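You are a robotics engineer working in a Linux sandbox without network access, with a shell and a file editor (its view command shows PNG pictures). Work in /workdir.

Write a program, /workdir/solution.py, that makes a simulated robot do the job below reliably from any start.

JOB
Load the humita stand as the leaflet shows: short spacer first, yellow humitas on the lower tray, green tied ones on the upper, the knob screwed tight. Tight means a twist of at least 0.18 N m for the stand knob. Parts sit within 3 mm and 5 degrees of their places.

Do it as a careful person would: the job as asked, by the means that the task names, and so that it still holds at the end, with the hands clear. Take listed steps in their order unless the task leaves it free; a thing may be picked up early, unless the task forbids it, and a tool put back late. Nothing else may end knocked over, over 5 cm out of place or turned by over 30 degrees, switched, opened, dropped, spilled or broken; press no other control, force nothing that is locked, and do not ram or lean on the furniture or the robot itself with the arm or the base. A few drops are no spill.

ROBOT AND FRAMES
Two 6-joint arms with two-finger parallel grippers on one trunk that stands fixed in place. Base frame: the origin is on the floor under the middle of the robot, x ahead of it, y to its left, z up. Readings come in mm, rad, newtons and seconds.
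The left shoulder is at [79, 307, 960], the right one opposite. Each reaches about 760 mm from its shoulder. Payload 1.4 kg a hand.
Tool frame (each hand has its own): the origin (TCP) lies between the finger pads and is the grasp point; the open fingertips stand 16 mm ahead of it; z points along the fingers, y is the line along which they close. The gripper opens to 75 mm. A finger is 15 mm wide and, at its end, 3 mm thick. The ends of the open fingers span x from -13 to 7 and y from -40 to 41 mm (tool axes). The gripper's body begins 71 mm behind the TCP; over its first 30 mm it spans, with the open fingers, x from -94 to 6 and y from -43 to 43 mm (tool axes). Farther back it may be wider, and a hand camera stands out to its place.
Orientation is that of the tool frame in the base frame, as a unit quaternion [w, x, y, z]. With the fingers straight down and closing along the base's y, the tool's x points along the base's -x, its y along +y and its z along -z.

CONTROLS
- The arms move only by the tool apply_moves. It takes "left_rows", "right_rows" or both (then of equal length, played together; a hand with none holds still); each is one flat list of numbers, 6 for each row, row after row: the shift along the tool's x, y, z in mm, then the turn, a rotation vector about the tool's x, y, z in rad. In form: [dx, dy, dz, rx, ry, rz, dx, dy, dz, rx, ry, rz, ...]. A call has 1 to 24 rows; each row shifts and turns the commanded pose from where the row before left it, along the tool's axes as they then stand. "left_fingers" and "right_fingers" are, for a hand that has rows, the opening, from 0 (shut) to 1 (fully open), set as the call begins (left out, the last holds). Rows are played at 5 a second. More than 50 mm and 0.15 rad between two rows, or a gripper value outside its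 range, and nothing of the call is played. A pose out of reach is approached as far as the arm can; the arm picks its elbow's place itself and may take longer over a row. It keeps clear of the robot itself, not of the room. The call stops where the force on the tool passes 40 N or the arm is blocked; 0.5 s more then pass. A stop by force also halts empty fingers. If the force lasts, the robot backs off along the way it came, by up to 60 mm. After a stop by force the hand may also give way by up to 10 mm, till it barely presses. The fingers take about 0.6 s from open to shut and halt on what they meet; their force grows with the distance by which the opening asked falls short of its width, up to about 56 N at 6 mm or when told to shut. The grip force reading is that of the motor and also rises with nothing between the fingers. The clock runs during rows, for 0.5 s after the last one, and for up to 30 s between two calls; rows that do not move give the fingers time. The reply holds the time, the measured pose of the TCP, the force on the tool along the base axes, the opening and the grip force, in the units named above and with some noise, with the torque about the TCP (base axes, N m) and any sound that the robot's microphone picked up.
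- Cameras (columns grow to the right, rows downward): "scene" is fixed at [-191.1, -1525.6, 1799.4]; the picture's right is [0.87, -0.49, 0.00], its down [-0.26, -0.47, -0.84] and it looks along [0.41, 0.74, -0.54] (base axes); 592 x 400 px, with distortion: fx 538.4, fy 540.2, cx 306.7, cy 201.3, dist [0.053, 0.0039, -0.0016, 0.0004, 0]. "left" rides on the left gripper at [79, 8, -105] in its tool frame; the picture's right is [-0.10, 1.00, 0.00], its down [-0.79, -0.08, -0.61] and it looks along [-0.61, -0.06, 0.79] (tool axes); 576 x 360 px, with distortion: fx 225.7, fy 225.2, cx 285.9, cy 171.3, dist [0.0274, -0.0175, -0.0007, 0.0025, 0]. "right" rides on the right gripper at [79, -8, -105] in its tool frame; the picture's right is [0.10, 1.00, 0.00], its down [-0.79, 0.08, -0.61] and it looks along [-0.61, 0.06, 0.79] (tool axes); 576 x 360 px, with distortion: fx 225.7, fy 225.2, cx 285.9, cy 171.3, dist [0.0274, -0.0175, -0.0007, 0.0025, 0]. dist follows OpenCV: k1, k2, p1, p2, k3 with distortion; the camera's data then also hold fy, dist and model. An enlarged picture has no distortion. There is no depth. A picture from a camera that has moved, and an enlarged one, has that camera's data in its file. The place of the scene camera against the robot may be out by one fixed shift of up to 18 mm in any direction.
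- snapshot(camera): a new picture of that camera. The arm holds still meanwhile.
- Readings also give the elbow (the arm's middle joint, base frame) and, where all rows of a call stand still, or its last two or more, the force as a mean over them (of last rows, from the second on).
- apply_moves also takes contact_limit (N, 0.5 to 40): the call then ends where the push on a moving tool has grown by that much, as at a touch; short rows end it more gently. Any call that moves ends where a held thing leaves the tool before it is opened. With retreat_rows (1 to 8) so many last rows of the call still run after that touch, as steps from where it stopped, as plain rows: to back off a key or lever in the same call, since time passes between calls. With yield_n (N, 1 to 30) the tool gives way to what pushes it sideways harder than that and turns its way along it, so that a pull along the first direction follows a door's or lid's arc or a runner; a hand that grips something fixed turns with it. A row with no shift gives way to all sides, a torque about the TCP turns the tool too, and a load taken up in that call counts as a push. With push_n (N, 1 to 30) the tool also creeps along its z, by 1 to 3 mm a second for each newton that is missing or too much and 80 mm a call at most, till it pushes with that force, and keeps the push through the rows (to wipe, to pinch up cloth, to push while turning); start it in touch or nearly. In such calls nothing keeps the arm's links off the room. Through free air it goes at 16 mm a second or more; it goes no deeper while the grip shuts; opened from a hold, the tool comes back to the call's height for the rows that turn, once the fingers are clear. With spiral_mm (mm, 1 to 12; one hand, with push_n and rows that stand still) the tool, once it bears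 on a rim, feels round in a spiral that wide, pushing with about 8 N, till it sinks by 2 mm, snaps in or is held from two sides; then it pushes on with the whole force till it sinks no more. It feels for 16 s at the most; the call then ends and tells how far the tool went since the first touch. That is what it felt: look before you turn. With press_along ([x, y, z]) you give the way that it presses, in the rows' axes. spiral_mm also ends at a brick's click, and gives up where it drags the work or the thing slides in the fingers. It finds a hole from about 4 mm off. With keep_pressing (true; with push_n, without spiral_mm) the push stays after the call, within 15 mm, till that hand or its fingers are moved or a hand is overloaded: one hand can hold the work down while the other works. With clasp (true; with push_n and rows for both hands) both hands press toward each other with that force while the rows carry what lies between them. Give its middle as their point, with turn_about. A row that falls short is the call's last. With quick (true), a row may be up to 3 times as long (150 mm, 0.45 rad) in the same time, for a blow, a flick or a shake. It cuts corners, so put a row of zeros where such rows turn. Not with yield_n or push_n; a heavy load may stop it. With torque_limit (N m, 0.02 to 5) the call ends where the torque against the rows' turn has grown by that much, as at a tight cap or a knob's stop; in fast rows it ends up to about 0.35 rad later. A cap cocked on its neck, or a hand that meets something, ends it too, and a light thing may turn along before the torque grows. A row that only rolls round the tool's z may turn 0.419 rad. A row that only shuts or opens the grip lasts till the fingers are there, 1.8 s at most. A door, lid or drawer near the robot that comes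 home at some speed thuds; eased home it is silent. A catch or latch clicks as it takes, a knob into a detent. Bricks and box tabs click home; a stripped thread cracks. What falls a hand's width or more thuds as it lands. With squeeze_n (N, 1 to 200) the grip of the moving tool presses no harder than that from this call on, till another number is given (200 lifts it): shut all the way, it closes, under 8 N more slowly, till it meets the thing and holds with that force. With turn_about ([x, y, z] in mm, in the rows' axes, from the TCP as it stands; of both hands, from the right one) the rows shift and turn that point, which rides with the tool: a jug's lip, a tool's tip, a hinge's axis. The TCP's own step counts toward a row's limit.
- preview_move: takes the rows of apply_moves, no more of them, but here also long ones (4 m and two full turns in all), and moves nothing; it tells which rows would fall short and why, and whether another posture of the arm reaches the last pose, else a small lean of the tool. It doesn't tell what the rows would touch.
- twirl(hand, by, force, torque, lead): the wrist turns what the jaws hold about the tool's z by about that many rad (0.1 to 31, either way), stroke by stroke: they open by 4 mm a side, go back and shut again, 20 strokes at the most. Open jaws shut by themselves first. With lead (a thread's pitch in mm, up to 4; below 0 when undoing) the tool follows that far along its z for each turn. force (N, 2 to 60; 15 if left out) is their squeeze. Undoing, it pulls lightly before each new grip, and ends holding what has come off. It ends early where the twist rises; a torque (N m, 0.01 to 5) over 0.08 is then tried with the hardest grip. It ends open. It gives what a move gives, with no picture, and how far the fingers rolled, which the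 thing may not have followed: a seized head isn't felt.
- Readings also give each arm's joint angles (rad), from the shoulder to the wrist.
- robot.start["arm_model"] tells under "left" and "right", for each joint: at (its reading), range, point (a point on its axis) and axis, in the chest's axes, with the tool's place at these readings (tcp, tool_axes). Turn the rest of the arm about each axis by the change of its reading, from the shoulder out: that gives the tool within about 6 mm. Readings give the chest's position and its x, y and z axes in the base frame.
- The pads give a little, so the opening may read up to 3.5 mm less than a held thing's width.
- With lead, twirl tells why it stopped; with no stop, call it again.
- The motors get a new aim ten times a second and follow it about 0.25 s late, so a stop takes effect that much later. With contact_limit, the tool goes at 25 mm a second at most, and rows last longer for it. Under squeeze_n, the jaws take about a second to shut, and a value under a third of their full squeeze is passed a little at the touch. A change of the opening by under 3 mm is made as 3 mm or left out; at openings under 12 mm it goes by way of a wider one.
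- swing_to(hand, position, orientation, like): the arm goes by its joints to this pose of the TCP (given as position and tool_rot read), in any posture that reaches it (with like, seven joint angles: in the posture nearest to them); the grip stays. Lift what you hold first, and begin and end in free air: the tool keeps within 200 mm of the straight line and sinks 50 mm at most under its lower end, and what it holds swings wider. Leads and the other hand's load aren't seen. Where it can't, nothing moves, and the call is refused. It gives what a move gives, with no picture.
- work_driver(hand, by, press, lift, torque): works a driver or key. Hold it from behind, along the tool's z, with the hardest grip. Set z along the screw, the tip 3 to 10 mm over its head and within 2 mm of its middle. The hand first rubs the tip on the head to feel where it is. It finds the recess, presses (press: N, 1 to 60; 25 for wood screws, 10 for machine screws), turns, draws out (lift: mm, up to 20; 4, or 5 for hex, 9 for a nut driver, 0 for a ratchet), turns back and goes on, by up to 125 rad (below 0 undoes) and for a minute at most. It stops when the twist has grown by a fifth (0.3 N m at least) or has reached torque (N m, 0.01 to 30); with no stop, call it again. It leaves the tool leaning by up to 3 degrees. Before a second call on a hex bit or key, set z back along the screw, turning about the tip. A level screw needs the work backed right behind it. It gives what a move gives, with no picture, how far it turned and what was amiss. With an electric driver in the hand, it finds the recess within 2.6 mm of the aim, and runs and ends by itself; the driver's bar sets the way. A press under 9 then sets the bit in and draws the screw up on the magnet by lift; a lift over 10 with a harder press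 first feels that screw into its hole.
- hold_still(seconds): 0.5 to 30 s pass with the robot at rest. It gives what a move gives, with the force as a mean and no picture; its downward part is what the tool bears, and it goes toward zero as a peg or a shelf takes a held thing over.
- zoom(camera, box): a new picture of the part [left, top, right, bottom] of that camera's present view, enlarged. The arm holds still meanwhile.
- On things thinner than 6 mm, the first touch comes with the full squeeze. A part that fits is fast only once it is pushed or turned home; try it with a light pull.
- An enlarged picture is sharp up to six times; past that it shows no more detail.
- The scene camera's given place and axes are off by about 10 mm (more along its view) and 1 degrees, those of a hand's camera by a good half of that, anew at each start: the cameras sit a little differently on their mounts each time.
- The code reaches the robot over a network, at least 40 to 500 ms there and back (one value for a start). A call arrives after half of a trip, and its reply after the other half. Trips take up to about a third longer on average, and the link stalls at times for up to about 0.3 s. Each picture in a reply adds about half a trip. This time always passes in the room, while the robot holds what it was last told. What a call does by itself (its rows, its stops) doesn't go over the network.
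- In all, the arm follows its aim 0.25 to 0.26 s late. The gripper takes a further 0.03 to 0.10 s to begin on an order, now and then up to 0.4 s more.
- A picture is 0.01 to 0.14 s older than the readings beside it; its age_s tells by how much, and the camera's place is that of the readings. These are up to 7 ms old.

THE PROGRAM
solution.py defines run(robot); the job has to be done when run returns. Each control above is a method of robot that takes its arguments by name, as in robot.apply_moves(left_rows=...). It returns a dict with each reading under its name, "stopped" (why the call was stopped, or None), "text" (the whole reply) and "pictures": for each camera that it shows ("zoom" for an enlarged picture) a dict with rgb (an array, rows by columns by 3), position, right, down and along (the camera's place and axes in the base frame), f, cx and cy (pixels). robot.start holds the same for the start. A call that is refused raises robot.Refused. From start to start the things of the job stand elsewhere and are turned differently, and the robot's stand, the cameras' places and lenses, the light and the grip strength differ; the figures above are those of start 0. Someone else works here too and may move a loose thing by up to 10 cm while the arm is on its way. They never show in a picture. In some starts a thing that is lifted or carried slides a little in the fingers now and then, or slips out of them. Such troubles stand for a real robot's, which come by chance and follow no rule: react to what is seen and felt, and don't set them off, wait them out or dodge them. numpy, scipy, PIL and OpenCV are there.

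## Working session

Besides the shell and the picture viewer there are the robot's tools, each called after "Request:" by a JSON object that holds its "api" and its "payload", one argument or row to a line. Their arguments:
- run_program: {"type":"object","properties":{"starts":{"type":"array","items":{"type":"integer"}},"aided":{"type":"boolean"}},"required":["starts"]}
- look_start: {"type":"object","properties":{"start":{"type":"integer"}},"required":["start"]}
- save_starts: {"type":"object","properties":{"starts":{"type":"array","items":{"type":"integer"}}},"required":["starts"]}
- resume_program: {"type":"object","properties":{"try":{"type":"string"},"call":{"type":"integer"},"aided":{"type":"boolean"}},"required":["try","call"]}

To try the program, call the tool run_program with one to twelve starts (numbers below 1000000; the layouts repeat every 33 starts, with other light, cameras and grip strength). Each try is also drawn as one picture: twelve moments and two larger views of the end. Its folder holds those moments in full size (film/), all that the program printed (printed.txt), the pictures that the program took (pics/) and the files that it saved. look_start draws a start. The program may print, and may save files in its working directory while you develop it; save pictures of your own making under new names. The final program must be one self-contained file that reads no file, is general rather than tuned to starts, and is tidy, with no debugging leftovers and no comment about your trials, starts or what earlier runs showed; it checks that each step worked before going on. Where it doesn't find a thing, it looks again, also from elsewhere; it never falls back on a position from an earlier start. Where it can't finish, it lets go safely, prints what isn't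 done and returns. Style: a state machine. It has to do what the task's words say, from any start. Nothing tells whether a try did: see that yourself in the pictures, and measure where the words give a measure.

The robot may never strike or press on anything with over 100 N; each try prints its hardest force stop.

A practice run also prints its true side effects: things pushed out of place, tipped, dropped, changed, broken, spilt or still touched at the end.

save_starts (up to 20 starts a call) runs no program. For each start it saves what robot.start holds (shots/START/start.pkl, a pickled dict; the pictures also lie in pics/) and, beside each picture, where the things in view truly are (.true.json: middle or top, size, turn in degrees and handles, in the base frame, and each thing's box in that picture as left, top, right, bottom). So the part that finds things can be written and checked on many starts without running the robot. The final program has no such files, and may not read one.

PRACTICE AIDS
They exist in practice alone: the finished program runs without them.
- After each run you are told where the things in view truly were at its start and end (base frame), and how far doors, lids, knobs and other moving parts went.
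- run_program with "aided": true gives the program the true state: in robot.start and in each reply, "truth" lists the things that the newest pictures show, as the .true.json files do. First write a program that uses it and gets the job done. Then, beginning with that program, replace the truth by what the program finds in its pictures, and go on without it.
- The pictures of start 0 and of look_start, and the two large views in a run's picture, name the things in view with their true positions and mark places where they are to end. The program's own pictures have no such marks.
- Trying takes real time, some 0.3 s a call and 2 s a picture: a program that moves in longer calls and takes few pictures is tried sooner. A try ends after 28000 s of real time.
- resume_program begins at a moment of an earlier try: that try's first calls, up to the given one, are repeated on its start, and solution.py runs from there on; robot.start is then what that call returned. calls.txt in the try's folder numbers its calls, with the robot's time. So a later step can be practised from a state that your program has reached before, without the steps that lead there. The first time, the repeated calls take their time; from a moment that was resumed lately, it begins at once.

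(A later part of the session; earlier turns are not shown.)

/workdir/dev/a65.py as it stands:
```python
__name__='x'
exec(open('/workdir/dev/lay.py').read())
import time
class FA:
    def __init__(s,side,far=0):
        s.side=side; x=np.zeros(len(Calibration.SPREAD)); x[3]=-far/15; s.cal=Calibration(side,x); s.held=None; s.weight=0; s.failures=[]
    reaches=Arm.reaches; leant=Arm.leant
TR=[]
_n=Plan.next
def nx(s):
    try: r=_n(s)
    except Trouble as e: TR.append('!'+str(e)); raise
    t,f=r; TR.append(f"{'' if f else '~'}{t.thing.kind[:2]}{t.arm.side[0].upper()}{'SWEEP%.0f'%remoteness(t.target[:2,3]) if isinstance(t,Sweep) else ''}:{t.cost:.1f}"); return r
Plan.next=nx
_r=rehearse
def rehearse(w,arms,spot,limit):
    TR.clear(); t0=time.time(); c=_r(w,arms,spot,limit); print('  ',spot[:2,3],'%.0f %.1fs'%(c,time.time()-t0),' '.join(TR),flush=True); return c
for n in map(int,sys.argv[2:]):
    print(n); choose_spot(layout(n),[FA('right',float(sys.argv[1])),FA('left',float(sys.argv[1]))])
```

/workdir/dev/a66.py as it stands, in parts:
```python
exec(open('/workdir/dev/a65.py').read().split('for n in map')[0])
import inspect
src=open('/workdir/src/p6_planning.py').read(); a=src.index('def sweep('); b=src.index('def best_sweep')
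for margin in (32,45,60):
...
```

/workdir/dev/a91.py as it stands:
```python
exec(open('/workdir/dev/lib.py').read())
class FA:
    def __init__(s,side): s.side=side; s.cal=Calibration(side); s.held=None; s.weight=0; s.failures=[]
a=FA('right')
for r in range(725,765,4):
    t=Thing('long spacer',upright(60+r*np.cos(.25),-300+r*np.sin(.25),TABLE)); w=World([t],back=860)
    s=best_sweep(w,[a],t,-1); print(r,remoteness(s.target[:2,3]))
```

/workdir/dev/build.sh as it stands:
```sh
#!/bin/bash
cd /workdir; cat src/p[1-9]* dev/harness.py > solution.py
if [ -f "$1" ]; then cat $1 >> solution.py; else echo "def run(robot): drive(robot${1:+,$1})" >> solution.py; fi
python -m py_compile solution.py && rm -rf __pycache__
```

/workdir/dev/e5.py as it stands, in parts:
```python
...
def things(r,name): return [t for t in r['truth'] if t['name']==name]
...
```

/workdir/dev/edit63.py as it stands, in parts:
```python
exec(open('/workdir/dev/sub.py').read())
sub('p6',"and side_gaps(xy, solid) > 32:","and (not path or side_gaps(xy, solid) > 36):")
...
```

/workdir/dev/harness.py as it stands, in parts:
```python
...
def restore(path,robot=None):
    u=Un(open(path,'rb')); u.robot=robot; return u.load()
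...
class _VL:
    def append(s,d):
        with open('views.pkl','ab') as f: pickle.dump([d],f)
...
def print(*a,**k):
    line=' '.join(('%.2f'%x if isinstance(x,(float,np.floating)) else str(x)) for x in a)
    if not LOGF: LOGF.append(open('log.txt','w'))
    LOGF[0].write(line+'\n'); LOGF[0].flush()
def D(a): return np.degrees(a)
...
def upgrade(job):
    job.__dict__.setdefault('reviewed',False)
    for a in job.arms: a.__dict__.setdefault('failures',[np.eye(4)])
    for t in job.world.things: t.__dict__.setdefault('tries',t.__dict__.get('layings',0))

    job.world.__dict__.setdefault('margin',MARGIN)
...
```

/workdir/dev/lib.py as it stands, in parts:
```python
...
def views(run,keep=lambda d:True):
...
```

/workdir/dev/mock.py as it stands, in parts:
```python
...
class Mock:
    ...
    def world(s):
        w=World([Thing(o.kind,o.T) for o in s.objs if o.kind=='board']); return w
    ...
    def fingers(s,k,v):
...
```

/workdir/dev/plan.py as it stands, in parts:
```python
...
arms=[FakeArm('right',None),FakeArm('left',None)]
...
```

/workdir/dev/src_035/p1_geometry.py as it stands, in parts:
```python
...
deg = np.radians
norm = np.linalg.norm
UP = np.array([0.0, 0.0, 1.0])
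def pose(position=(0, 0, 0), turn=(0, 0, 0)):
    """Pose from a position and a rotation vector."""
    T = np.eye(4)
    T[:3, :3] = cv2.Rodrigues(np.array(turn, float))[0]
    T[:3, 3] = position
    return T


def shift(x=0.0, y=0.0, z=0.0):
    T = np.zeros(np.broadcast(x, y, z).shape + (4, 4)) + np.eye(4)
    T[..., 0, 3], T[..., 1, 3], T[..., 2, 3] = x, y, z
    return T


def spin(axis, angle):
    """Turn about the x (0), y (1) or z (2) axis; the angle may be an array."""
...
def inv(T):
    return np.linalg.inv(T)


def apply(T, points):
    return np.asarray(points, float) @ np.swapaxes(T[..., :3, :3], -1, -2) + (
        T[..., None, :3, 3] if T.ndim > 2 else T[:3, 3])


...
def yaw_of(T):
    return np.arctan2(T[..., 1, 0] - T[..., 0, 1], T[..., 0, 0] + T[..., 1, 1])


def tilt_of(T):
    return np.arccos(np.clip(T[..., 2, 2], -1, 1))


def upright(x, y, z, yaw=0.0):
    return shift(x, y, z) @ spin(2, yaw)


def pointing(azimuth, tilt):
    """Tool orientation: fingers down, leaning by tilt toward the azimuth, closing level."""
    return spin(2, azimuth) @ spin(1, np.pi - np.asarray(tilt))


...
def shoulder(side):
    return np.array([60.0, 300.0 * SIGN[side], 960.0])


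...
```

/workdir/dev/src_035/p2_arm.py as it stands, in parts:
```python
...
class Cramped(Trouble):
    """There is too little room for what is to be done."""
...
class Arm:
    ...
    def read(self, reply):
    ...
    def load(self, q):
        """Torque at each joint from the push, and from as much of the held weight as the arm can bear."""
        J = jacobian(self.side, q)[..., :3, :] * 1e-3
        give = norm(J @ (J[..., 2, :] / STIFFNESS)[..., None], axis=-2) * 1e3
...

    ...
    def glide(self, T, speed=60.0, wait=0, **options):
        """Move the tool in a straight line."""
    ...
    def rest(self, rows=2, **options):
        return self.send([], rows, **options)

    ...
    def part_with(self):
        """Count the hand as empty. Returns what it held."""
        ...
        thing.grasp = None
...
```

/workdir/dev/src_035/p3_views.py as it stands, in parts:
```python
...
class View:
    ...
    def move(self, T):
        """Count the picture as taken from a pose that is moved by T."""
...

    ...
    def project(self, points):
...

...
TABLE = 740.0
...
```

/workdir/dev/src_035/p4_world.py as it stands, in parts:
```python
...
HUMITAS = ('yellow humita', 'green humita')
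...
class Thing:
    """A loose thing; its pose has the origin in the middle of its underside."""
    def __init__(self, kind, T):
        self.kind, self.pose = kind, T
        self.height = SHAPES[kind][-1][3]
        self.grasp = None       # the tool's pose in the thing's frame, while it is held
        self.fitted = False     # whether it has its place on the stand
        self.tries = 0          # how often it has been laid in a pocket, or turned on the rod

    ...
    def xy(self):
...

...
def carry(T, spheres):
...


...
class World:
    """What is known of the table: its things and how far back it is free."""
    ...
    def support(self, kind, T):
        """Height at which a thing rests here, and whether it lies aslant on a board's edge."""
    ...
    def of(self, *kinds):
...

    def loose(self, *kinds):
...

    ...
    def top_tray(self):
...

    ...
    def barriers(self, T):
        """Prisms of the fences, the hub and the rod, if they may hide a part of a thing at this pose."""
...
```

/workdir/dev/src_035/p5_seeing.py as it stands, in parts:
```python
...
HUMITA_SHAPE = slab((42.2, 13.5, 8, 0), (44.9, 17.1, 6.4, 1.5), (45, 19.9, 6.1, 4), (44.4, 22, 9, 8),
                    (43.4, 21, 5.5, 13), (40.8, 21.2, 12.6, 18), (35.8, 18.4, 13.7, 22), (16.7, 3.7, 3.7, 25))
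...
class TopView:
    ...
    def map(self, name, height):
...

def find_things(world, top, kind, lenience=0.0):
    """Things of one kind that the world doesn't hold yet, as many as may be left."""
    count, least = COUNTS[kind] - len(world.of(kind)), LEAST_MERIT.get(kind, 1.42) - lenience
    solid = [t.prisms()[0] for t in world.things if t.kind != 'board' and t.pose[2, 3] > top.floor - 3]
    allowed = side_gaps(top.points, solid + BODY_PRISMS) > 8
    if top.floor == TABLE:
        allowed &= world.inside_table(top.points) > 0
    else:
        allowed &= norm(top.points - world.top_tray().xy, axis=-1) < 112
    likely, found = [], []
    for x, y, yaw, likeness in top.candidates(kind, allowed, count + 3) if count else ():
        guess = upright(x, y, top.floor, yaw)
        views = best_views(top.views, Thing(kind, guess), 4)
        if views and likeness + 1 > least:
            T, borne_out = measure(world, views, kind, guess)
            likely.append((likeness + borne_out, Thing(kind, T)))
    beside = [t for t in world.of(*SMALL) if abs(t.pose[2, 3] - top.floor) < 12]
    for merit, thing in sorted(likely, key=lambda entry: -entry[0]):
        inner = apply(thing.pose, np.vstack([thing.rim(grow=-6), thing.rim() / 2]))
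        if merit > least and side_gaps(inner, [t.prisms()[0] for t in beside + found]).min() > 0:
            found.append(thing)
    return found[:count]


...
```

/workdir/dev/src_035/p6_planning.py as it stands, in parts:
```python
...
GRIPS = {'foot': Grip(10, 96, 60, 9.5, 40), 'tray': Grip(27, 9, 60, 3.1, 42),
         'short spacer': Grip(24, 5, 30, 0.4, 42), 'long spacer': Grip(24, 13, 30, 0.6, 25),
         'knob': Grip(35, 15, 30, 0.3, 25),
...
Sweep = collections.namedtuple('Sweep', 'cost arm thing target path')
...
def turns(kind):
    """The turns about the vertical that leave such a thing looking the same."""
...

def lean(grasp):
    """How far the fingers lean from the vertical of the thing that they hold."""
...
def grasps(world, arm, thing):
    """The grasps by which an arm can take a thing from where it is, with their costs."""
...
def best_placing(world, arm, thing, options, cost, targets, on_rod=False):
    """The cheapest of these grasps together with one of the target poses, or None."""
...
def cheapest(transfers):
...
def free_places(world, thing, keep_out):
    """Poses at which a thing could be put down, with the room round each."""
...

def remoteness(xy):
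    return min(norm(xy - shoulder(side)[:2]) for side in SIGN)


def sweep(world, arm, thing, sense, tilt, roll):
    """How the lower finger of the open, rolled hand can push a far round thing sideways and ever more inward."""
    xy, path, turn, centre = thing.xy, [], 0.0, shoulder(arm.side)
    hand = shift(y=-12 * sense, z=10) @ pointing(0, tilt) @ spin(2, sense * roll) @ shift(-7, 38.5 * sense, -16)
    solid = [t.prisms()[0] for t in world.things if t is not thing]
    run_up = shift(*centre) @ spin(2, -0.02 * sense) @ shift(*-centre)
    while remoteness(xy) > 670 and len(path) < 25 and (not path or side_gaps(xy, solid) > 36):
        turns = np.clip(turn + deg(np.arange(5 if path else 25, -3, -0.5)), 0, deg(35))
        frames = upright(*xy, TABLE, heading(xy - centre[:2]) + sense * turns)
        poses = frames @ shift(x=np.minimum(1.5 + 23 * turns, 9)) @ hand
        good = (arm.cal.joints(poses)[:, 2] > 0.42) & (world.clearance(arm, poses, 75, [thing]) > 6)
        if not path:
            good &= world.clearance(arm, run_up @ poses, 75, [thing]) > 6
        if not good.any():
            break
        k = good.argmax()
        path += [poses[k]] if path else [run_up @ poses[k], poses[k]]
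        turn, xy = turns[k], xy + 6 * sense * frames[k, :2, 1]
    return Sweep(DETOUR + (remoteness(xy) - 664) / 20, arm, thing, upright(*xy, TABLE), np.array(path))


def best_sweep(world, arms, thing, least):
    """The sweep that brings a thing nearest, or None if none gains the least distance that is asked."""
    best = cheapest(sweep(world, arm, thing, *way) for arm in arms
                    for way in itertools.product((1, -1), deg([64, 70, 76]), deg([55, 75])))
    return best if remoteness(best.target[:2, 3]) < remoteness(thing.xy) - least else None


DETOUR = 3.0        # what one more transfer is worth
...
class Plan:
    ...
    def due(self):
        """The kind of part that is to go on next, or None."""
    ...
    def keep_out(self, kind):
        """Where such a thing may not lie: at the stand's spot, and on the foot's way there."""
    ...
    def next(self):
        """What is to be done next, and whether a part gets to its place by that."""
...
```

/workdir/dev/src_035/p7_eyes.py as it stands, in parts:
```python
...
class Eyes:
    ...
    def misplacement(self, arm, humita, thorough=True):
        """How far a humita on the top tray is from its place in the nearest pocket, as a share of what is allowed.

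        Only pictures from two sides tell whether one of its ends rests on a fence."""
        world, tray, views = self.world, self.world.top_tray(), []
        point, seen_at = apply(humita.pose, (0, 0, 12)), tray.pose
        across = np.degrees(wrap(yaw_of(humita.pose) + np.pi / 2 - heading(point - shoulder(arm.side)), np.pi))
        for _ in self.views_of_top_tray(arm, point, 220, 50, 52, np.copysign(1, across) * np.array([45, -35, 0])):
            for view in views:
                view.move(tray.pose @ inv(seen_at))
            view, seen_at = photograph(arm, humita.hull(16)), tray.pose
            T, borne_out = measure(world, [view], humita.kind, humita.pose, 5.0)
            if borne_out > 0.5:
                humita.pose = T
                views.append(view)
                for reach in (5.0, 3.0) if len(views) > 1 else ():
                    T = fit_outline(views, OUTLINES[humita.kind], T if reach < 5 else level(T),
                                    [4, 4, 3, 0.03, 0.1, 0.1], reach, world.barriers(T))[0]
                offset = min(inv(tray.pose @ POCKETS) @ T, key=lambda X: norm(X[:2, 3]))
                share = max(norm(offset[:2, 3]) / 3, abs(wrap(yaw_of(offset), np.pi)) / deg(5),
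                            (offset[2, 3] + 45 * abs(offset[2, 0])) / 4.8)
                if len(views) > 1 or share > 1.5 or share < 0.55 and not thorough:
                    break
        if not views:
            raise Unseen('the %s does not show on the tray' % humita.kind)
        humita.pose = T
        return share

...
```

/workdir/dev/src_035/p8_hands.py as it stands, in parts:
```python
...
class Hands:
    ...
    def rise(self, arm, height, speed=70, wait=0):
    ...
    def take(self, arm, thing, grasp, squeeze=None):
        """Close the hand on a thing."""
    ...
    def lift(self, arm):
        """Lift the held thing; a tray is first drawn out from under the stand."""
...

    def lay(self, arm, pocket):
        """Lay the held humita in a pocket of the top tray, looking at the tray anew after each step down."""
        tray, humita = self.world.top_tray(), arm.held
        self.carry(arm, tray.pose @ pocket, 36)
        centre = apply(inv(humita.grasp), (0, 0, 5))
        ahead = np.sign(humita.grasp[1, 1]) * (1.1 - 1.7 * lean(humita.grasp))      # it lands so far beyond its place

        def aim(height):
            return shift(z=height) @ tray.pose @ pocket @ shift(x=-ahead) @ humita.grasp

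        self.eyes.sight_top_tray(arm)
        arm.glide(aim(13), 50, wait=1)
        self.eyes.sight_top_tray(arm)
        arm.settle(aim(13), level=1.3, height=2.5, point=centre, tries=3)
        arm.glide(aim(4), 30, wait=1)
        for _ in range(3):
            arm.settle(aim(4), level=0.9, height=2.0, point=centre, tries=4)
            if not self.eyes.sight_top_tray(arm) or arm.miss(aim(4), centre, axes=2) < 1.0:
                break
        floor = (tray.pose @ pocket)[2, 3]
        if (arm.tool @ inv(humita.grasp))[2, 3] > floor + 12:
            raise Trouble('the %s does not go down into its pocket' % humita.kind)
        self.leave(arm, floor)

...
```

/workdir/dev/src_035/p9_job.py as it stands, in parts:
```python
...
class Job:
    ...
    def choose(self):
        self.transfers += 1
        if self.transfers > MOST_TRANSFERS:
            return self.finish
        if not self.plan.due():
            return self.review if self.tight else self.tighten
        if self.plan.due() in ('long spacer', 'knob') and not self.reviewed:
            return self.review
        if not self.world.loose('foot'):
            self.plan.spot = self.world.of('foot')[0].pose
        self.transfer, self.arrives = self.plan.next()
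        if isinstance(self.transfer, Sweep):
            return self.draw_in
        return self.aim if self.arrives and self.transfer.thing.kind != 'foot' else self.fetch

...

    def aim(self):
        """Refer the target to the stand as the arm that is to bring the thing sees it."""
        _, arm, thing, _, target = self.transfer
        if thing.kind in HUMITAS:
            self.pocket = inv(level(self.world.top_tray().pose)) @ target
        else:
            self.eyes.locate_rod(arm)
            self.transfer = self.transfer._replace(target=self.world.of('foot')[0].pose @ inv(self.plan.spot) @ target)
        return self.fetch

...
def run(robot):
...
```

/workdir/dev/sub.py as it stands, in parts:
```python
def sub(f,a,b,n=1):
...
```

```bash
cd /workdir && cat dev/sub.py; cat > dev/edit90.py <<'E'
exec(open('/workdir/dev/sub.py').read())
sub('p4',"""        self.tries = 0          # how often""","""        self.overturned = False
        self.tries = 0          # how often""")
sub('p5','''def find_things(world, top, kind, lenience=0.0):''','''def is_overturned(world, views, humita):
    """Whether pictures from two sides bear out a humita's shape better with its flat side up than down."""
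    merits = []
    for shape in (HUMITA_SHAPE, HUMITA_SHAPE * (1, 1, -1) + humita.height * UP):
        T = upright(*humita.xy, world.support(humita.kind, humita.pose)[0] + 1, yaw_of(humita.pose))
        for reach in (7.0, 5.0, 3.0):
            T, borne_out, _ = fit_outline(views, [(shape, humita.kind, 1)], T, [5, 5, 0.3, 0.15, 0.15, 0.1], reach,
                                          world.barriers(T))
        merits.append(borne_out)
    return merits[1] > max(merits[0] + 0.02, 0.85)


def find_things(world, top, kind, lenience=0.0):''')
sub('p6','''def remoteness(xy):''','''def overturning(world, arms, humita, keep_out):
    """The best way to take a humita aslant and stand it on its end, leaning so that it falls on its other side."""
    places, room = free_places(world, humita, keep_out)
    cramped = np.maximum(0, 45 - room) + np.maximum(0, [remoteness(T[:2, 3]) - 520 for T in places]) / 3
    places = places[np.argsort(cramped + 20 * (np.arange(len(places)) % 3 > 0))[:500], None] @ turns(humita.kind)
    found = []
    for arm in arms:
        options, cost = grasps(world, arm, humita)
        for pitch in (115, 110, 105):
            steep = lean(options) > deg(pitch - 56)
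            on_end = shift(x=-30, z=55) @ spin(1, deg(pitch)) @ shift(z=-humita.height / 2)
            found.append(best_placing(world, arm, humita, options[steep], cost[steep] + (115 - pitch) / 4,
                                      places @ on_end))
    return cheapest(found)


def remoteness(xy):''')
sub('p7','''        humita.pose = T
        return share
''','''        humita.pose = T
        humita.overturned = len(views) > 1 and is_overturned(world, views, humita)
        return np.inf if humita.overturned else share
''')
sub('p8','''    def lay(self, arm, pocket):''','''    def topple(self, arm, target):
        """Stand the held humita aslant on its end and open wide, so that it falls over between the fingers."""
        self.carry(arm, target, 30)
        arm.glide(target @ arm.held.grasp, 30, wait=1)
        arm.rest(6, opening=75)
        self.world.things.remove(arm.part_with())
        self.rise(arm, 70)

    def lay(self, arm, pocket):''')
sub('p9','''            return self.finish
        if not self.plan.due():
''','''            return self.finish
        if any(humita.overturned for humita in self.world.loose(*HUMITAS)):
            return self.turn_over
        if not self.plan.due():
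''')
sub('p9','''    def aim(self):''','''    def turn_over(self):
        """A humita that has landed flat side up is taken off its tray and toppled on the table."""
        humita = next(humita for humita in self.world.loose(*HUMITAS) if humita.overturned)
        transfer = overturning(self.world, self.arms, humita, self.plan.keep_out(humita.kind))
        if not transfer:
            raise Cramped('no way to turn the %s over' % humita.kind)
        self.hands.take(transfer.arm, humita, transfer.grasp)
        self.hands.lift(transfer.arm)
        self.hands.topple(transfer.arm, transfer.target)
        return self.survey

    def aim(self):''')
E
python dev/edit90.py
cat > dev/a92.py <<'E'
exec(open('/workdir/dev/lib.py').read())
from multiprocessing import Pool
_f=fit_outline; M=[]
def fit_outline(*a,**k):
    r=_f(*a,**k); M.append(r[1]); return r
def one(run):
    V=views(run,lambda d:d['who'][0]=='misplacement'); out=[]
    for a,b in zip(V,V[1:]):
        if b.n-a.n>5: continue
        w=b.world; tr=w.top_tray()
        def mid(v): 
            return min(v.world.of(*HUMITAS),key=lambda t:norm(v.project(apply(t.pose,(0,0,12)))-v.size/2)+1e4*t.on_table)
        h=mid(b)
        if norm(mid(a).xy-h.xy)>15: continue
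        a.move(tr.pose@inv(a.world.top_tray().pose))
        r=is_overturned(w,[a,b],h)
        out.append((run,a.n,h.kind[:1],M[-4],M[-1],r))
        a.move(inv(tr.pose@inv(a.world.top_tray().pose)))
    return out
runs=[r.split('/')[-1] for r in sorted(glob.glob('/workdir/runs/03[456]*'))]
with Pool(2) as p: R=sum(p.map(one,runs),[])
print(len(R))
for r in sorted(R,key=lambda r:r[3]-r[4])[:12]: print(r[0],r[1],r[2],'normal %.2f flipped %.2f %s'%r[3:])
E
python dev/a92.py; cat dev/ck.py
```

```text
def sub(f,a,b,n=1):
    import glob
    f=glob.glob('/workdir/src/'+f+'*')[0]
    s=open(f).read(); assert a in s,(f,a); open(f,'w').write(s.replace(a,b) if n==0 else s.replace(a,b,n))
245
036_start111 622 y normal 0.86 flipped 1.00 True
036_start111 517 y normal 0.86 flipped 0.99 True
036_start111 686 y normal 0.88 flipped 0.99 True
036_start111 843 y normal 0.89 flipped 0.99 True
036_start111 593 y normal 0.93 flipped 1.00 True
036_start126 748 g normal 0.88 flipped 0.83 False
036_start109 364 y normal 0.93 flipped 0.87 False
035_start117 789 g normal 0.85 flipped 0.77 False
036_start109 237 y normal 0.96 flipped 0.88 False
036_start113 446 y normal 0.91 flipped 0.83 False
035_start120 365 y normal 1.00 flipped 0.92 False
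036_start113 892 g normal 0.95 flipped 0.86 False
# load checkpoints offline
import glob,pickle,sys
exec(open('/workdir/solution.py').read().split('def run(robot):\n    drive')[0] if False else open('/workdir/solution.py').read())
import builtins; print=builtins.print
```

```bash
cd /workdir && dev/build.sh && cat > dev/a93.py <<'E'
exec(open('/workdir/dev/ck.py').read())
from multiprocessing import Pool
import time
def one(run):
    out=[]; seen=0
    for f in sorted(glob.glob(run+'/ck_*.pkl')):
        d=restore(f); job=d['job']
        if d['state']!='choose': continue
        w=job.world; n=sum(t.fitted for t in w.of(*HUMITAS))
        if n<=seen: continue
        seen=n; h=job.transfer.thing
        if h.kind not in HUMITAS: continue
        h.fitted=False; t0=time.time()
        t=overturning(w,job.arms,h,job.plan.keep_out(h.kind))
        if not t: out.append('NONE(%d)'%d['n']); continue
        pitch=D(np.arccos(t.target[2,2]))
        out.append('%s%.0f/%.0f:%.1f'%(t.arm.side[0],D(lean(t.grasp)),pitch,t.cost))
    return run.split('/')[-1]+' '+' '.join(out)+' %.1fs'%(time.time()-t0)
with Pool(2) as p:
    for l in p.imap(one,sorted(glob.glob('/workdir/runs/03[56]*'))): print(l,flush=True)
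E
time python dev/a93.py
```

```text
035_start116 NONE(299) l60/115:2.0 l60/115:2.0 l60/115:2.2 r60/115:2.2 l60/115:2.0 l60/115:2.0 r60/115:2.1 0.3s
035_start117 r55/110:3.5 l55/110:3.1 l60/115:2.0 l60/115:2.2 r60/115:2.2 l60/115:2.0 l60/115:2.0 r60/115:2.1 0.3s
035_start118 NONE(306) l60/115:2.1 l60/115:2.1 l60/115:2.2 r60/115:2.6 l60/115:2.0 l60/115:2.0 r60/115:2.2 0.3s
035_start119 l60/115:2.2 r60/115:2.0 r60/115:2.1 l60/115:2.1 l60/115:2.1 r60/115:2.0 r60/115:2.0 l60/115:2.1 0.3s
035_start120 l60/115:2.2 l60/115:2.1 l60/115:2.0 l60/115:2.1 l60/115:3.6 r60/115:2.0 l60/115:2.0 l60/115:2.1 0.3s
035_start121 r60/115:2.2 l55/110:3.3 l55/110:3.0 l60/115:2.1 r60/115:2.2 l60/115:2.0 l60/115:2.0 r60/115:2.0 0.4s
036_start108 r60/115:2.2 l60/115:2.0 l60/115:2.0 r60/115:2.2 r60/115:2.3 l60/115:2.0 l60/115:2.0 r60/115:2.1 0.3s
036_start109 r60/115:2.0 l60/115:2.1 l60/115:2.0 r55/110:3.2 r60/115:2.0 l60/115:2.0 l60/115:1.9 r60/115:2.0 0.3s
036_start110 l60/115:2.2 l60/115:2.0 l60/115:2.0 l55/110:3.2 l60/115:2.1 l60/115:2.0 r60/115:2.0 r60/115:2.1 0.4s
036_start111 r60/105:6.0 l60/115:2.0 l60/115:2.0 l60/115:2.1 r60/115:2.2 l60/115:2.0 r60/115:2.0 l60/115:2.1 0.3s
036_start113 l60/115:2.1 r60/115:2.0 r55/110:3.1 l60/115:2.0 l60/115:2.1 r60/115:2.0 r60/115:2.0 l60/115:2.0 0.3s
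036_start115 l60/115:2.1 l60/115:2.0 l60/115:2.1 l60/115:2.1 l60/115:2.1 l60/115:2.1 l60/115:2.1 l60/115:2.1 0.3s
036_start122 l60/115:2.2 r60/115:2.1 l60/115:2.1 l60/115:2.1 l60/115:2.1 r60/115:2.1 r60/115:2.0 l60/115:2.1 0.3s
036_start124 l60/115:2.4 l60/115:2.0 l60/115:2.1 l60/115:2.1 r60/115:2.3 l60/115:2.0 l60/115:2.1 l60/115:2.1 0.3s
036_start125 r60/105:6.8 l60/115:2.0 l55/110:5.0 NONE(464) NONE(552) l60/115:2.0 r60/115:2.1 r60/115:2.1 0.2s
036_start126 r60/115:2.1 l60/115:1.9 l60/115:2.0 r60/115:2.1 r60/115:2.2 l60/115:2.0 l60/115:2.0 l60/115:2.1 0.3s
036_start127 r60/115:2.2 l55/110:3.0 l60/115:2.0 l60/115:2.2 r60/115:2.3 l60/115:2.0 l60/115:2.0 r60/115:2.1 0.3s
036_start128 l60/110:4.2 l55/110:3.3 l60/115:2.0 l60/115:2.0 l60/115:2.1 r60/115:2.1 r60/115:2.0 l60/115:2.1 0.3s
real	0m29.506s
user	0m53.220s
sys	0m1.963s
```

```bash
cd /workdir && python - <<'E'
exec(open('/workdir/dev/sub.py').read())
sub('p6',"np.argsort(cramped + 20 * (np.arange(len(places)) % 3 > 0))[:500], None]","np.argsort(cramped)[:1500:3], None]")
sub('p6',"shift(x=-30, z=55)","shift(x=-35, z=53)")
E
dev/build.sh; ls runs/034_start79 | tr '\n' ' '; echo; grep -h -A4 "== sweep" runs/03*/log.txt | cut -c1-200 | grep -v "^--" | head -40
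cat > dev/a94.py <<'E'
exec(open('/workdir/dev/ck.py').read())
import inspect
src=open('/workdir/src/p6_planning.py').read()
s=src[src.index('def sweep('):src.index('def best_sweep')].replace('tilt, roll):','tilt, roll, h, clear=6):').replace('z=10)','z=h)').replace('> 6','> clear').replace('> clear70','> 670')
exec(s)
f=sorted(glob.glob('/workdir/runs/034_start79/ck_*.pkl'))
for g in (f[2],f[len(f)//2]):
    job=restore(g)['job']; upgrade(job); w=job.world; arm=job.arms[0]; t,=w.of('long spacer'); print(g,t.xy,remoteness(t.xy),[(x.kind[:2],x.xy.round()) for x in w.things if x.on_table and norm(x.xy-t.xy)<300])
    for h in (10,12,14):
        for sense in (1,-1):
            print(h,sense,' | '.join(' '.join('%.0f'%remoteness(sweep(w,arm,t,sense,deg(tilt),deg(roll),h,4).target[:2,3]) for roll in (45,55,60,65,70,75,85)) for tilt in (73,76,79,82)))
E
python dev/a94.py
```

```text
calls.txt ck_0000.pkl ck_0076.pkl ck_0101.pkl ck_0105.pkl ck_0107.pkl ck_0132.pkl ck_0141.pkl ck_0150.pkl ck_0160.pkl ck_0170.pkl ck_0183.pkl ck_0195.pkl ck_0209.pkl ck_0228.pkl ck_0244.pkl ck_0259.pkl ck_0269.pkl ck_0287.pkl ck_0298.pkl ck_0314.pkl ck_0324.pkl ck_0339.pkl ck_0349.pkl ck_0365.pkl ck_0379.pkl ck_0394.pkl ck_0409.pkl ck_0417.pkl ck_0419.pkl ck_0452.pkl ck_0454.pkl ck_0488.pkl ck_0490.pkl ck_0524.pkl ck_0526.pkl ck_0560.pkl ck_0562.pkl ck_0596.pkl ck_0598.pkl ck_0632.pkl ck_0634.pkl ck_0668.pkl ck_0670.pkl ck_0704.pkl ck_0706.pkl ck_0740.pkl ck_0742.pkl ck_0776.pkl ck_0778.pkl ck_0812.pkl ck_0814.pkl ck_0848.pkl ck_0850.pkl ck_0884.pkl end_0887.pkl film film.png log.txt pics printed.txt solution.py views.pkl 
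== sweep knob left [770.4  84.7] to [700.5 -40.2] 25
  meas 299 [ 6.7 -5.4  0.1] [-0.1  0.  -0. ] 0.70
  anchor moved 301 [ 1.6 -0.7  3.2] dt 1.20
#### call 306 t=646 real 1100 cpu 54 survey
  meas 333 [-0.2 -0.6  0. ] [-0. -0.  0.] 0.98
== sweep knob left [782.1 148.9] to [741.1 284.4] 25
  meas 371 [ 1.5 -2.6 -0.3] [ 0.  -0.1  0. ] 0.55
#### call 378 t=795 real 1311 cpu 61 survey
  tray 405 [-0.8  0.2 -0.6] [-0.  -0.   0.2] 187 z 35.6 tilt 0.1
  tray 407 [0.2 0.7 0.1] [-0. -0.  0.] 158 z 35.6 tilt 0.1
== sweep knob left [775.4 268.4] to [713.9 166.9] 21
  meas 414 [ 2.2  0.5 -0.2] [ 0.1 -0.1  0. ] 0.88
#### call 421 t=883 real 1433 cpu 66 survey
  tray 448 [0.2 0.2 0.2] [0.1 0.  0. ] 151 z 35.1 tilt 0.2
  tray 450 [-0.1 -0.   0.8] [ 0.1 -0.1 -0. ] 159 z 35.9 tilt 0.1
/workdir/runs/034_start79/ck_0101.pkl [ 791.9 -114. ] 755.1765388927455 [('tr', array([737., 109.])), ('fo', array([ 730., -225.])), ('kn', array([ 581., -176.])), ('lo', array([ 792., -114.])), ('sh', array([696., -96.]))]
10 1 755 755 755 755 755 755 755 | 755 755 755 755 755 755 755 | 755 755 755 755 755 755 755 | 755 755 755 755 755 755 755
10 -1 755 755 755 755 755 755 755 | 755 755 755 755 755 755 755 | 755 755 755 755 755 755 755 | 755 755 755 755 755 755 755
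12 1 755 755 755 755 755 755 755 | 755 755 755 755 755 755 755 | 755 755 755 755 755 755 755 | 755 755 755 755 755 755 755
12 -1 755 755 755 755 755 755 755 | 755 755 755 755 755 755 755 | 755 755 755 755 755 755 755 | 755 755 755 755 755 755 755
14 1 755 755 755 755 755 755 755 | 755 755 755 755 755 755 755 | 755 755 755 755 755 755 755 | 755 755 755 755 755 755 755
14 -1 755 755 755 755 755 755 755 | 755 755 755 755 755 755 755 | 755 755 755 755 755 755 755 | 755 755 755 755 755 755 755
/workdir/runs/034_start79/ck_0417.pkl [ 791.9 -113.7] 755.2241789370148 [('lo', array([ 792., -114.]))]
10 1 755 755 755 755 755 755 755 | 755 755 755 755 755 755 755 | 755 755 755 755 755 755 755 | 755 755 755 755 755 755 755
10 -1 755 755 755 755 755 755 755 | 755 755 755 755 755 755 755 | 755 755 755 755 755 755 755 | 755 755 755 755 755 755 755
12 1 755 755 755 755 755 755 755 | 755 755 755 755 755 755 755 | 755 755 755 755 755 755 755 | 755 755 755 755 755 755 755
12 -1 755 755 755 755 755 755 755 | 755 755 755 755 755 755 755 | 755 755 755 755 755 755 755 | 755 755 755 755 755 755 755
14 1 755 755 755 755 755 755 755 | 755 755 755 755 755 755 755 | 755 755 755 755 755 755 755 | 755 755 755 755 755 755 755
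14 -1 755 755 755 755 755 755 755 | 755 755 755 755 755 755 755 | 755 755 755 755 755 755 755 | 755 755 755 755 755 755 755
```

```bash
cd /workdir && cat >> dev/a94.py <<'E'
E
python - <<'E'
s=open('/workdir/dev/a94.py').read()
s=s[:s.index('for g in')]+'''
job=restore(f[len(f)//2])['job']; upgrade(job); w=job.world; arm=job.arms[0]; t,=w.of('long spacer'); xy=t.xy.copy()
c=shoulder('right')[:2]; u=(xy-c)/norm(xy-c)
print(arm.cal.part['offset'],arm.cal.part['base_shift'])
def most(*way):
    lo,hi=720,770
    for _ in range(7):
        m=(lo+hi)/2; t.pose=upright(*c+u*m,TABLE)
        if remoteness(sweep(w,arm,t,*way).target[:2,3])<m-6: lo=m
        else: hi=m
    return lo
for h in (10,14):
    for sense in (1,-1):
        print(h,sense,' | '.join(' '.join('%.0f'%most(sense,deg(tilt),deg(roll),h,4) for roll in (45,55,65,75,85)) for tilt in (70,76,79,82)))
'''
open('/workdir/dev/a94.py','w').write(s)
E
python dev/a94.py; python - <<'E'
import pickle
d=pickle.load(open('/workdir/shots/13/start.pkl','rb'))
for j in d['arm_model']['right']['joints'] if 'joints' in d['arm_model']['right'] else [d['arm_model']['right']]: print(j)
E
grep -h "unsettled" runs/03[456]*/log.txt | sed 's/.* q \[//' | awk -F, '{print $3}' | sort -n | head -5; grep -h "send stop" runs/03[456]*/log.txt | head -5
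```

```text
[ 0.   0.  -0.  -0.1 -0.  -0. ] [-8.8 -0.9  7.2]
10 1 720 720 720 736 737 | 720 720 720 745 720 | 720 720 720 720 720 | 720 720 720 720 720
10 -1 735 734 734 720 720 | 720 745 720 720 720 | 720 749 720 720 720 | 720 720 720 720 720
14 1 720 720 720 737 738 | 720 720 720 746 745 | 720 720 720 749 720 | 720 720 720 720 720
14 -1 735 735 735 720 720 | 720 745 720 720 720 | 720 749 720 720 720 | 720 752 720 720 720
{'at': [-0.04136, 0.1014, 0.0, 1.54008, 1.49679, 1.56382, -0.05655], 'range': [[-2.58309, 3.01942], [-1.53589, 2.05949], [0.0, 0.0], [0.03491, 3.05433], [-1.53589, 1.53589], [0.03491, 3.10669], [-2.05949, 2.05949]], 'point': [[60.0, -300.0, -40.9], [80.0, -300.8, 0.0], [80.0, -300.8, 0.0], [106.7, -301.9, 262.6], [355.1, -312.2, 305.2], [394.8, -313.9, 231.3], [355.5, -312.0, 195.9]], 'axis': [[0.0, 0.0, 1.0], [0.0414, 0.9991, 0.0], [0.0, 0.0, 0.0], [0.0414, 0.9991, 0.0], [0.0414, 0.9991, 0.0], [-0.9991, 0.0414, -0.0034], [0.0036, 0.0068, -1.0]], 'slides': [False, False, False, False, False, False, False], 'tcp': [312.0, -311.8, 64.7], 'tool_axes': [[-0.9999, -0.0151, -0.0037], [-0.0151, 0.9999, 0.0067], [0.0036, 0.0068, -1.0]]}
 0.4
 0.49
 0.5
 0.52
 0.53
  send stop 547 right hand out of reach, approached as far as the  q [0.82, 0.95, 0.78, 0.74, 0.36, 0.49] c []
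  send stop 807 right hand out of reach, approached as far as the  q [0.66, 0.97, 0.92, 0.77, 0.52, 0.76] c []
  send stop 305 stopped in row 8 (right hand): the held thing left q [0.99, 1.21, 0.74, 0.74, 0.71, 0.92] c [[1.0, 1.18, 0.73, 0.74, 0.72, 0.93]]
  send stop 795 left hand out of reach, approached as far as the a q [-0.74, 0.87, 0.84, 0.99, 0.42, 0.84] c []
  send stop 250 stopped in row 8 (right hand): the held thing left q [-0.07, 0.84, 1.49, 0.12, -0.14, -0.15] c [[-0.08, 0.81, 1.5, 0.11, -0.13, -0.14]]
```

```bash
cd /workdir && cat > dev/a95.py <<'E'
exec(open('/workdir/dev/a94.py').read().split("f=sorted")[0])
import json
for run in sorted(glob.glob('/workdir/runs/03[56]*')):
    f=sorted(glob.glob(run+'/ck_*.pkl')); job=restore(f[2])['job']; upgrade(job)
    L=int(run.split('start')[1])%33
    tr=[t['centre'][:2] for t in json.load(open(glob.glob('/workdir/shots/%d/**/*scene*.true.json'%L,recursive=True)[0]))['things'] if t['name']=='steamer tray']
    off=np.mean([t.xy for t in job.world.of('tray')],0)-np.mean(tr,0)
    arm=job.arms[0]; t=Thing('long spacer',upright(0,0,TABLE)); w=World([t],back=860)
    xy=np.array([789,-114.])+off; c=shoulder('right')[:2]; u=(xy-c)/norm(xy-c)
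    def most(*way):
        lo,hi=725,775
        for _ in range(7):
            m=(lo+hi)/2; t.pose=upright(*c+u*m,TABLE)
            if remoteness(sweep(w,arm,t,*way).target[:2,3])<m-6: lo=m
            else: hi=m
        return lo-norm(xy-c)
    print(run[-12:],off,[round(a.cal.part['base_shift'][0]) for a in job.arms],'spare %.0f %.0f'%(most(-1,deg(76),deg(55),10,6),most(-1,deg(82),deg(55),14,4)),flush=True)
E
python dev/a95.py
```

```text
035_start116 [-2.1 -1.6] [1, -1] spare 4 11
035_start117 [-1.1 -0.3] [-6, 6] spare -2 5
035_start118 [ 0.4 -5. ] [-2, 2] spare 0 7
035_start119 [0.5 0.9] [-5, 5] spare -4 4
035_start120 [-9.3 -2.2] [1, -1] spare 14 21
035_start121 [-5.1  2.5] [-13, 13] spare -6 1
036_start108 [-11.3  -8.1] [-3, 3] spare 13 20
036_start109 [-9.1 -8.3] [-1, 1] spare 12 19
036_start110 [-4.5  5.6] [0, 0] spare 6 13
036_start111 [ -9.2 -10.1] [5, -5] spare 18 25
036_start113 [-8.4 -2.6] [0, 0] spare 11 19
036_start115 [-3.8  1.5] [5, -5] spare 10 17
036_start122 [-4.4 -2.8] [-7, 7] spare -2 5
036_start124 [-3.  -4.5] [-9, 9] spare -4 4
036_start125 [13.3  3.3] [-1, 1] spare -13 -5
036_start126 [-10.1  -3.1] [0, 0] spare 13 20
036_start127 [-14.2  -5. ] [-5, 5] spare 11 18
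036_start128 [ -7.3 -12.8] [-14, 14] spare -2 5
```

```bash
cd /workdir && python - <<'E'
exec(open('/workdir/dev/sub.py').read())
sub('p6','''    """How the lower finger of the open, rolled hand can push a far round thing sideways and ever more inward."""
    xy, path, turn, centre = thing.xy, [], 0.0, shoulder(arm.side)
    hand = shift(y=-12 * sense, z=10) @ pointing(0, tilt) @ spin(2, sense * roll) @ shift(-7, 38.5 * sense, -16)
''','''    """How the lower finger of the open, rolled hand can push a far round thing sideways and ever more inward.

    A nearly level hand reaches farthest, but it has to push higher up, where the thing tips more easily."""
    xy, path, turn, centre, flat = thing.xy, [], 0.0, shoulder(arm.side), tilt > deg(80)
    hand = (shift(y=-12 * sense, z=16 if flat else 10) @ pointing(0, tilt) @ spin(2, sense * roll)
            @ shift(-7, 38.5 * sense, -16))
''')
sub('p6',"Sweep(DETOUR + (remoteness(xy) - 664) / 20,","Sweep(DETOUR + flat + (remoteness(xy) - 664) / 20,")
sub('p6','''    best = cheapest(sweep(world, arm, thing, *way) for arm in arms
                    for way in itertools.product((1, -1), deg([64, 70, 76]), deg([55, 75])))
    return best if remoteness(best.target[:2, 3]) < remoteness(thing.xy) - least else None
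''','''    sweeps = (sweep(world, arm, thing, *way) for arm in arms
              for way in itertools.product((1, -1), deg([64, 70, 76, 82]), deg([55, 75])))
    return cheapest(s for s in sweeps if remoteness(s.target[:2, 3]) < remoteness(thing.xy) - least)
''')
s=open('/workdir/dev/a91.py').read().replace("s=best_sweep(w,[a],t,-1); print(r,remoteness(s.target[:2,3]))","s=best_sweep(w,[a],t,2); print(r,s and (round(remoteness(s.target[:2,3])),round(np.degrees(np.pi-tilt_of(s.path[1]))),len(s.path)))").replace('765,4','765,3')
open('/workdir/dev/a91.py','w').write(s)
E
python dev/a91.py; python dev/a65.py 0 13 15 24 | cut -c1-260;  python dev/a65.py 6 13 | cut -c1-260
```

```text
725 (668, 70, 23)
728 (668, 76, 22)
731 (667, 76, 24)
734 (670, 76, 25)
737 (677, 76, 25)
740 (685, 76, 25)
743 (694, 76, 25)
746 (704, 76, 25)
749 (715, 76, 25)
752 (725, 76, 25)
755 (734, 76, 25)
758 (729, 82, 25)
761 (741, 82, 25)
764 (757, 82, 25)
13
   [ 498. -104.] 75 2.7s ~yeL:1.2 ~knR:0.4 foR:0.2 shR:0.2 trL:2.6 ~loRSWEEP739:6.8 ~loLSWEEP683:3.9 yeR:1.1 yeL:0.2 yeL:0.6 yeL:0.2 loL:0.5 trR:2.5 grR:0.3 grR:0.2 grR:0.0 grR:0.1 knR:0.0
   [546. -96.] 997 3.6s ~yeL:1.4 ~knR:0.4 ~shR:0.7 foR:0.2 shR:0.0 trL:2.6 yeR:1.1 yeL:0.3 yeL:0.8 yeL:0.9 !no way to move the long spacer
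   [ 522. -144.] 997 3.0s ~yeR:1.0 ~grR:1.0 ~knR:0.3 foR:0.2 shR:0.4 trL:2.6 yeR:0.3 yeL:0.4 yeR:1.0 yeL:2.7 !no way to move the long spacer
   [ 570. -136.] 997 4.0s ~yeR:1.3 ~knR:0.4 ~shR:0.7 foR:0.2 shR:0.0 trL:2.7 yeR:0.7 yeL:0.6 yeR:1.0 ~yeL:0.5 yeR:0.1 !no way to move the long spacer
15
   [442.  24.] 61 5.8s ~grR:0.2 ~loR:0.2 ~grL:0.4 ~knR:0.5 ~shL:0.4 foR:0.7 shL:0.0 trR:0.0 yeL:0.2 yeL:0.1 yeL:0.0 yeL:0.9 loR:0.0 trL:0.1 grL:0.3 grR:0.0 grR:0.3 grR:0.1 knR:0.0
   [490.  24.] 63 5.9s ~grR:0.2 ~loR:0.3 ~grL:0.3 ~knR:0.5 ~shL:0.5 foR:0.7 shL:0.0 trR:0.0 yeL:0.6 yeL:0.2 yeL:0.0 yeL:0.9 loR:0.0 trL:0.1 grL:0.9 grR:0.1 grR:0.5 grR:0.2 knR:0.0
   [586. 216.] 995 2.4s ~yeL:0.5 ~grL:0.9 ~yeL:0.1 ~yeL:1.7 foR:0.9 shL:0.1 trL:0.1 yeL:0.6 yeL:0.6 yeL:0.0 yeL:0.0 loL:0.0 ~trR:4.1 trL:2.5 grL:0.8 grL:0.8
   [586. 168.] 996 1.9s ~yeL:0.5 ~grL:0.9 ~yeL:1.7 foR:0.6 shL:0.1 trL:0.1 yeL:0.7 yeL:0.7 yeL:0.0 yeL:0.0 loL:0.0 !no way to move the tray
24
   [ 570. -104.] 70 5.0s ~grR:1.1 ~yeL:1.4 ~shR:0.3 foR:0.5 shR:0.0 ~knL:0.9 trR:0.4 yeR:0.8 yeL:0.5 yeR:0.7 ~yeL:0.9 yeR:0.2 loL:2.0 trL:0.5 grR:1.2 grR:0.8 grR:0.1 grR:0.1 knL:0.3
   [ 618. -128.] 996 3.6s ~grR:1.2 ~shR:0.2 foR:0.5 shR:0.0 trR:0.4 yeR:6.0 yeL:2.0 yeR:0.2 ~yeL:0.8 yeR:0.1 ~loL:2.6 loR:0.1 !no way to move the tray
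   [ 642. -176.] 998 1.4s ~grR:1.3 foR:0.5 shR:0.0 trR:0.4 !no way to move the yellow humita
   [610. -80.] 998 5.2s ~grR:1.2 ~yeL:1.5 ~shR:0.2 ~knL:0.6 ~loL:3.1 foR:0.5 shR:0.0 trR:0.4 !no way to move the yellow humita
13
   [ 498. -104.] 997 2.7s ~yeL:1.3 ~knR:0.4 foR:0.2 shR:0.3 trL:2.8 yeR:1.2 yeL:0.2 yeL:0.6 yeL:0.3 !no way to move the long spacer
   [546. -96.] 997 3.6s ~yeL:1.5 ~knR:0.4 ~shR:0.8 foR:0.2 shR:0.0 trL:2.8 yeR:1.2 yeL:0.4 yeL:0.8 yeL:1.1 !no way to move the long spacer
   [ 522. -144.] 997 3.3s ~yeR:1.0 ~grR:1.1 ~knR:0.3 foR:0.2 shR:2.1 trL:2.8 yeR:0.3 yeL:0.4 yeR:1.1 ~yeL:0.5 yeR:0.2 !no way to move the long spacer
   [ 570. -136.] 997 4.1s ~yeR:1.3 ~knR:0.4 ~shR:0.7 foR:0.2 shR:0.0 trL:3.2 yeR:0.8 yeL:0.7 yeR:1.1 ~yeL:0.5 yeR:0.2 !no way to move the long spacer
   [ 650. -304.] 998 3.1s ~grR:0.7 ~grR:0.9 ~knR:0.5 foR:0.2 shR:0.3 trR:2.7 !no way to move the yellow humita
   [ 650. -256.] 998 2.8s ~grR:0.5 ~knR:0.5 foR:0.2 shR:0.3 trR:2.7 !no way to move the yellow humita
   [594. -80.] 998 4.0s ~yeR:1.5 ~knR:0.5 ~shR:0.7 foR:0.2 shR:0.0 trL:2.9 !no way to move the yellow humita
   [ 642. -208.] 999 2.0s ~grR:1.1 ~knR:0.5 foR:0.2 shR:0.3 !no way to move the tray
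   [ 594. -176.] 999 1.8s ~grR:1.1 ~knR:0.6 foR:0.2 shR:0.5 !no way to move the tray
   [ 618. -120.] 999 3.7s ~yeL:0.9 ~knR:0.5 ~shR:0.7 foR:0.2 shR:0.0 !no way to move the tray
   [ 642. -160.] 999 2.5s ~knR:0.4 ~shR:0.7 foR:0.2 shR:0.0 !no way to move the tray
```

```bash
cd /workdir && cat > dev/a96.py <<'E'
__name__='x'
exec(open('/workdir/dev/a65.py').read().split('TR=[]')[0])
src=open('/workdir/src/p6_planning.py').read()
s=src[src.index('def sweep('):src.index('def best_sweep')].replace('tilt, roll):','tilt, roll, h):').replace('z=16 if flat else 10','z=h')
exec(s)
arm=FA('right',0); t=Thing('long spacer',upright(0,0,TABLE))
xy=np.array([789,-114.]); c=shoulder('right')[:2]; u=(xy-c)/norm(xy-c)
for name,extra in (('empty',[]),('stand',[Thing('foot',upright(498,-104,TABLE)),Thing('tray',upright(498,-104,TABLE+36)),Thing('tray',upright(720,-498,TABLE))])):
    w=World([t]+extra,back=853)
    def most(*way):
        lo,hi=735,775
        for _ in range(6):
            m=(lo+hi)/2; t.pose=upright(*c+u*m,TABLE)
            if remoteness(sweep(w,arm,t,*way).target[:2,3])<m-6: lo=m
            else: hi=m
        return lo-700
    for h in (10,16):
        for sense in (1,-1):
            print(name,h,sense,' | '.join(' '.join('%.0f'%most(sense,deg(tilt),deg(roll),h) for roll in (50,55,60,65,70,75,80)) for tilt in (76,79,82,85)),flush=True)
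E
python dev/a96.py
```

```text
empty 10 1 35 35 57 57 57 56 56 | 35 35 35 35 35 35 35 | 35 35 35 35 35 35 35 | 35 35 35 35 35 35 35
empty 10 -1 57 56 56 56 55 54 54 | 35 60 35 35 35 35 35 | 35 35 35 35 35 35 35 | 35 35 35 35 35 35 35
empty 16 1 35 58 58 58 58 58 58 | 35 35 62 61 61 61 60 | 35 35 35 64 63 35 35 | 35 35 35 35 35 35 35
empty 16 -1 58 58 57 56 56 56 55 | 35 61 61 60 59 59 58 | 35 64 63 62 61 35 35 | 35 35 35 35 35 35 35
stand 10 1 35 35 35 35 35 35 55 | 35 35 35 35 35 35 35 | 35 35 35 35 35 35 35 | 35 35 35 35 35 35 35
stand 10 -1 35 35 35 35 35 35 35 | 35 35 35 35 35 35 35 | 35 35 35 35 35 35 35 | 35 35 35 35 35 35 35
stand 16 1 35 35 35 35 35 56 56 | 35 35 35 35 59 59 59 | 35 35 35 35 61 35 35 | 35 35 35 35 35 35 35
stand 16 -1 39 35 35 35 35 35 35 | 35 35 35 35 35 35 35 | 35 35 35 35 35 35 35 | 35 35 35 35 35 35 35
```

```bash
cd /workdir && python - <<'E'
exec(open('/workdir/dev/sub.py').read())
sub('p6',"deg([55, 75])))","deg([55, 70, 80])))")
E
python dev/a65.py 0 13 | cut -c1-260 & python dev/a65.py 6 13 | cut -c1-260 > /tmp/o6; wait; cat /tmp/o6; python dev/a65.py 0 $(seq 0 12) $(seq 14 22) > /tmp/oa 2>&1 & python dev/a65.py 0 $(seq 23 32) > /tmp/ob; wait; cat /tmp/oa /tmp/ob | grep -E "^[0-9]|SWEEP" | cut -c1-230 | tr '\n' '#' | sed 's/#\([0-9]\)/ \1/g' | tr '#' '\n'
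```

```text
13
   [ 498. -104.] 84 3.6s ~yeL:1.2 ~knR:0.4 foR:0.2 shR:0.2 ~loRSWEEP740:7.8 trL:2.6 ~loRSWEEP727:6.2 ~loLSWEEP667:3.2 yeR:1.1 yeL:0.2 yeL:0.6 yeL:0.2 loL:0.3 trR:2.5 grR:0.3 grR:0.2 grR:0.0 grR:0.1 knR:0.0
   [546. -96.] 997 4.7s ~yeL:1.4 ~knR:0.4 ~shR:0.7 foR:0.2 shR:0.0 ~loRSWEEP740:7.8 trL:2.6 yeR:1.1 yeL:0.3 yeL:0.8 yeL:0.9 !no way to move the long spacer
   [ 522. -144.] 995 3.7s ~yeR:1.0 ~grR:1.0 ~knR:0.3 foR:0.2 shR:0.4 ~loRSWEEP740:7.8 ~loRSWEEP715:6.5 ~loRSWEEP668:3.2 trR:2.5 yeR:0.3 yeL:0.4 yeR:1.0 yeL:2.7 loL:3.9 trL:2.6 grR:0.4 grR:0.3
   [ 570. -136.] 995 4.9s ~yeR:1.3 ~knR:0.4 ~shR:0.7 foR:0.2 shR:0.0 ~loRSWEEP740:7.8 ~loRSWEEP705:6.1 ~loR:8.8 trR:2.5 yeR:0.7 yeL:0.6 yeR:1.0 ~yeL:0.5 yeR:0.1 loR:0.0 trL:2.7 grR:0.9
13
   [ 498. -104.] 89 3.3s ~yeL:1.3 ~knR:0.4 foR:0.2 shR:0.3 ~loRSWEEP746:8.1 trL:2.8 ~loRSWEEP737:6.7 ~loLSWEEP688:4.2 yeR:1.2 yeL:0.2 yeL:0.6 yeL:0.3 loL:1.8 trR:2.7 grR:0.4 grR:0.3 grR:0.0 grR:0.1 knR:0.0
   [546. -96.] 997 4.4s ~yeL:1.5 ~knR:0.4 ~shR:0.8 foR:0.2 shR:0.0 ~loRSWEEP746:8.1 trL:2.8 yeR:1.2 yeL:0.4 yeL:0.8 yeL:1.1 !no way to move the long spacer
   [ 522. -144.] 997 4.0s ~yeR:1.0 ~grR:1.1 ~knR:0.3 foR:0.2 shR:2.1 trL:2.8 yeR:0.3 yeL:0.4 yeR:1.1 ~yeL:0.5 yeR:0.2 !no way to move the long spacer
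   [ 570. -136.] 997 4.5s ~yeR:1.3 ~knR:0.4 ~shR:0.7 foR:0.2 shR:0.0 trL:3.2 yeR:0.8 yeL:0.7 yeR:1.1 ~yeL:0.5 yeR:0.2 !no way to move the long spacer
0 1 2 3 4
   [546. -64.] 69 7.1s ~grR:0.8 ~yeR:1.0 ~loR:0.4 foR:0.1 shL:0.3 ~knLSWEEP675:3.5 ~knR:1.5 trL:0.0 yeR:0.9 yeL:0.2 yeR:0.0 yeL:0.4 loR:0.0 trR:0.0 grR:1.3 grR:0.7 grR:0.2 grR:0.0 knR:0.1
   [586. -40.] 998 6.9s ~yeR:1.0 ~loR:0.3 foR:0.1 shL:0.3 ~knLSWEEP682:3.9 ~knR:1.4 trR:0.0 !no way to move the yellow humita
   [ 594. -160.] 996 9.3s ~grR:0.8 ~grR:0.6 ~loR:0.2 foR:0.1 ~shL:0.8 ~knLSWEEP681:3.8 shR:0.0 ~knR:0.9 trR:0.0 yeR:0.9 ~yeL:0.9 yeR:0.8 yeR:0.1 ~yeL:0.7 yeR:0.1 loR:0.0 !no way to move the tray
   [ 586. -104.] 995 6.8s ~grR:0.8 ~yeR:0.6 ~loR:0.7 foR:0.1 shL:0.5 ~knLSWEEP675:3.5 ~knR:1.3 trR:0.0 yeR:1.3 yeL:0.6 yeR:0.1 ~yeL:0.7 yeR:0.6 loR:0.0 trL:0.4 grR:2.5 grL:0.8 grR:0.2 5 6 7 8 9 10 11 12 14 15 16 17 18 19 20 21 22 23 24 25 26 27 28 29 30 31 32
```

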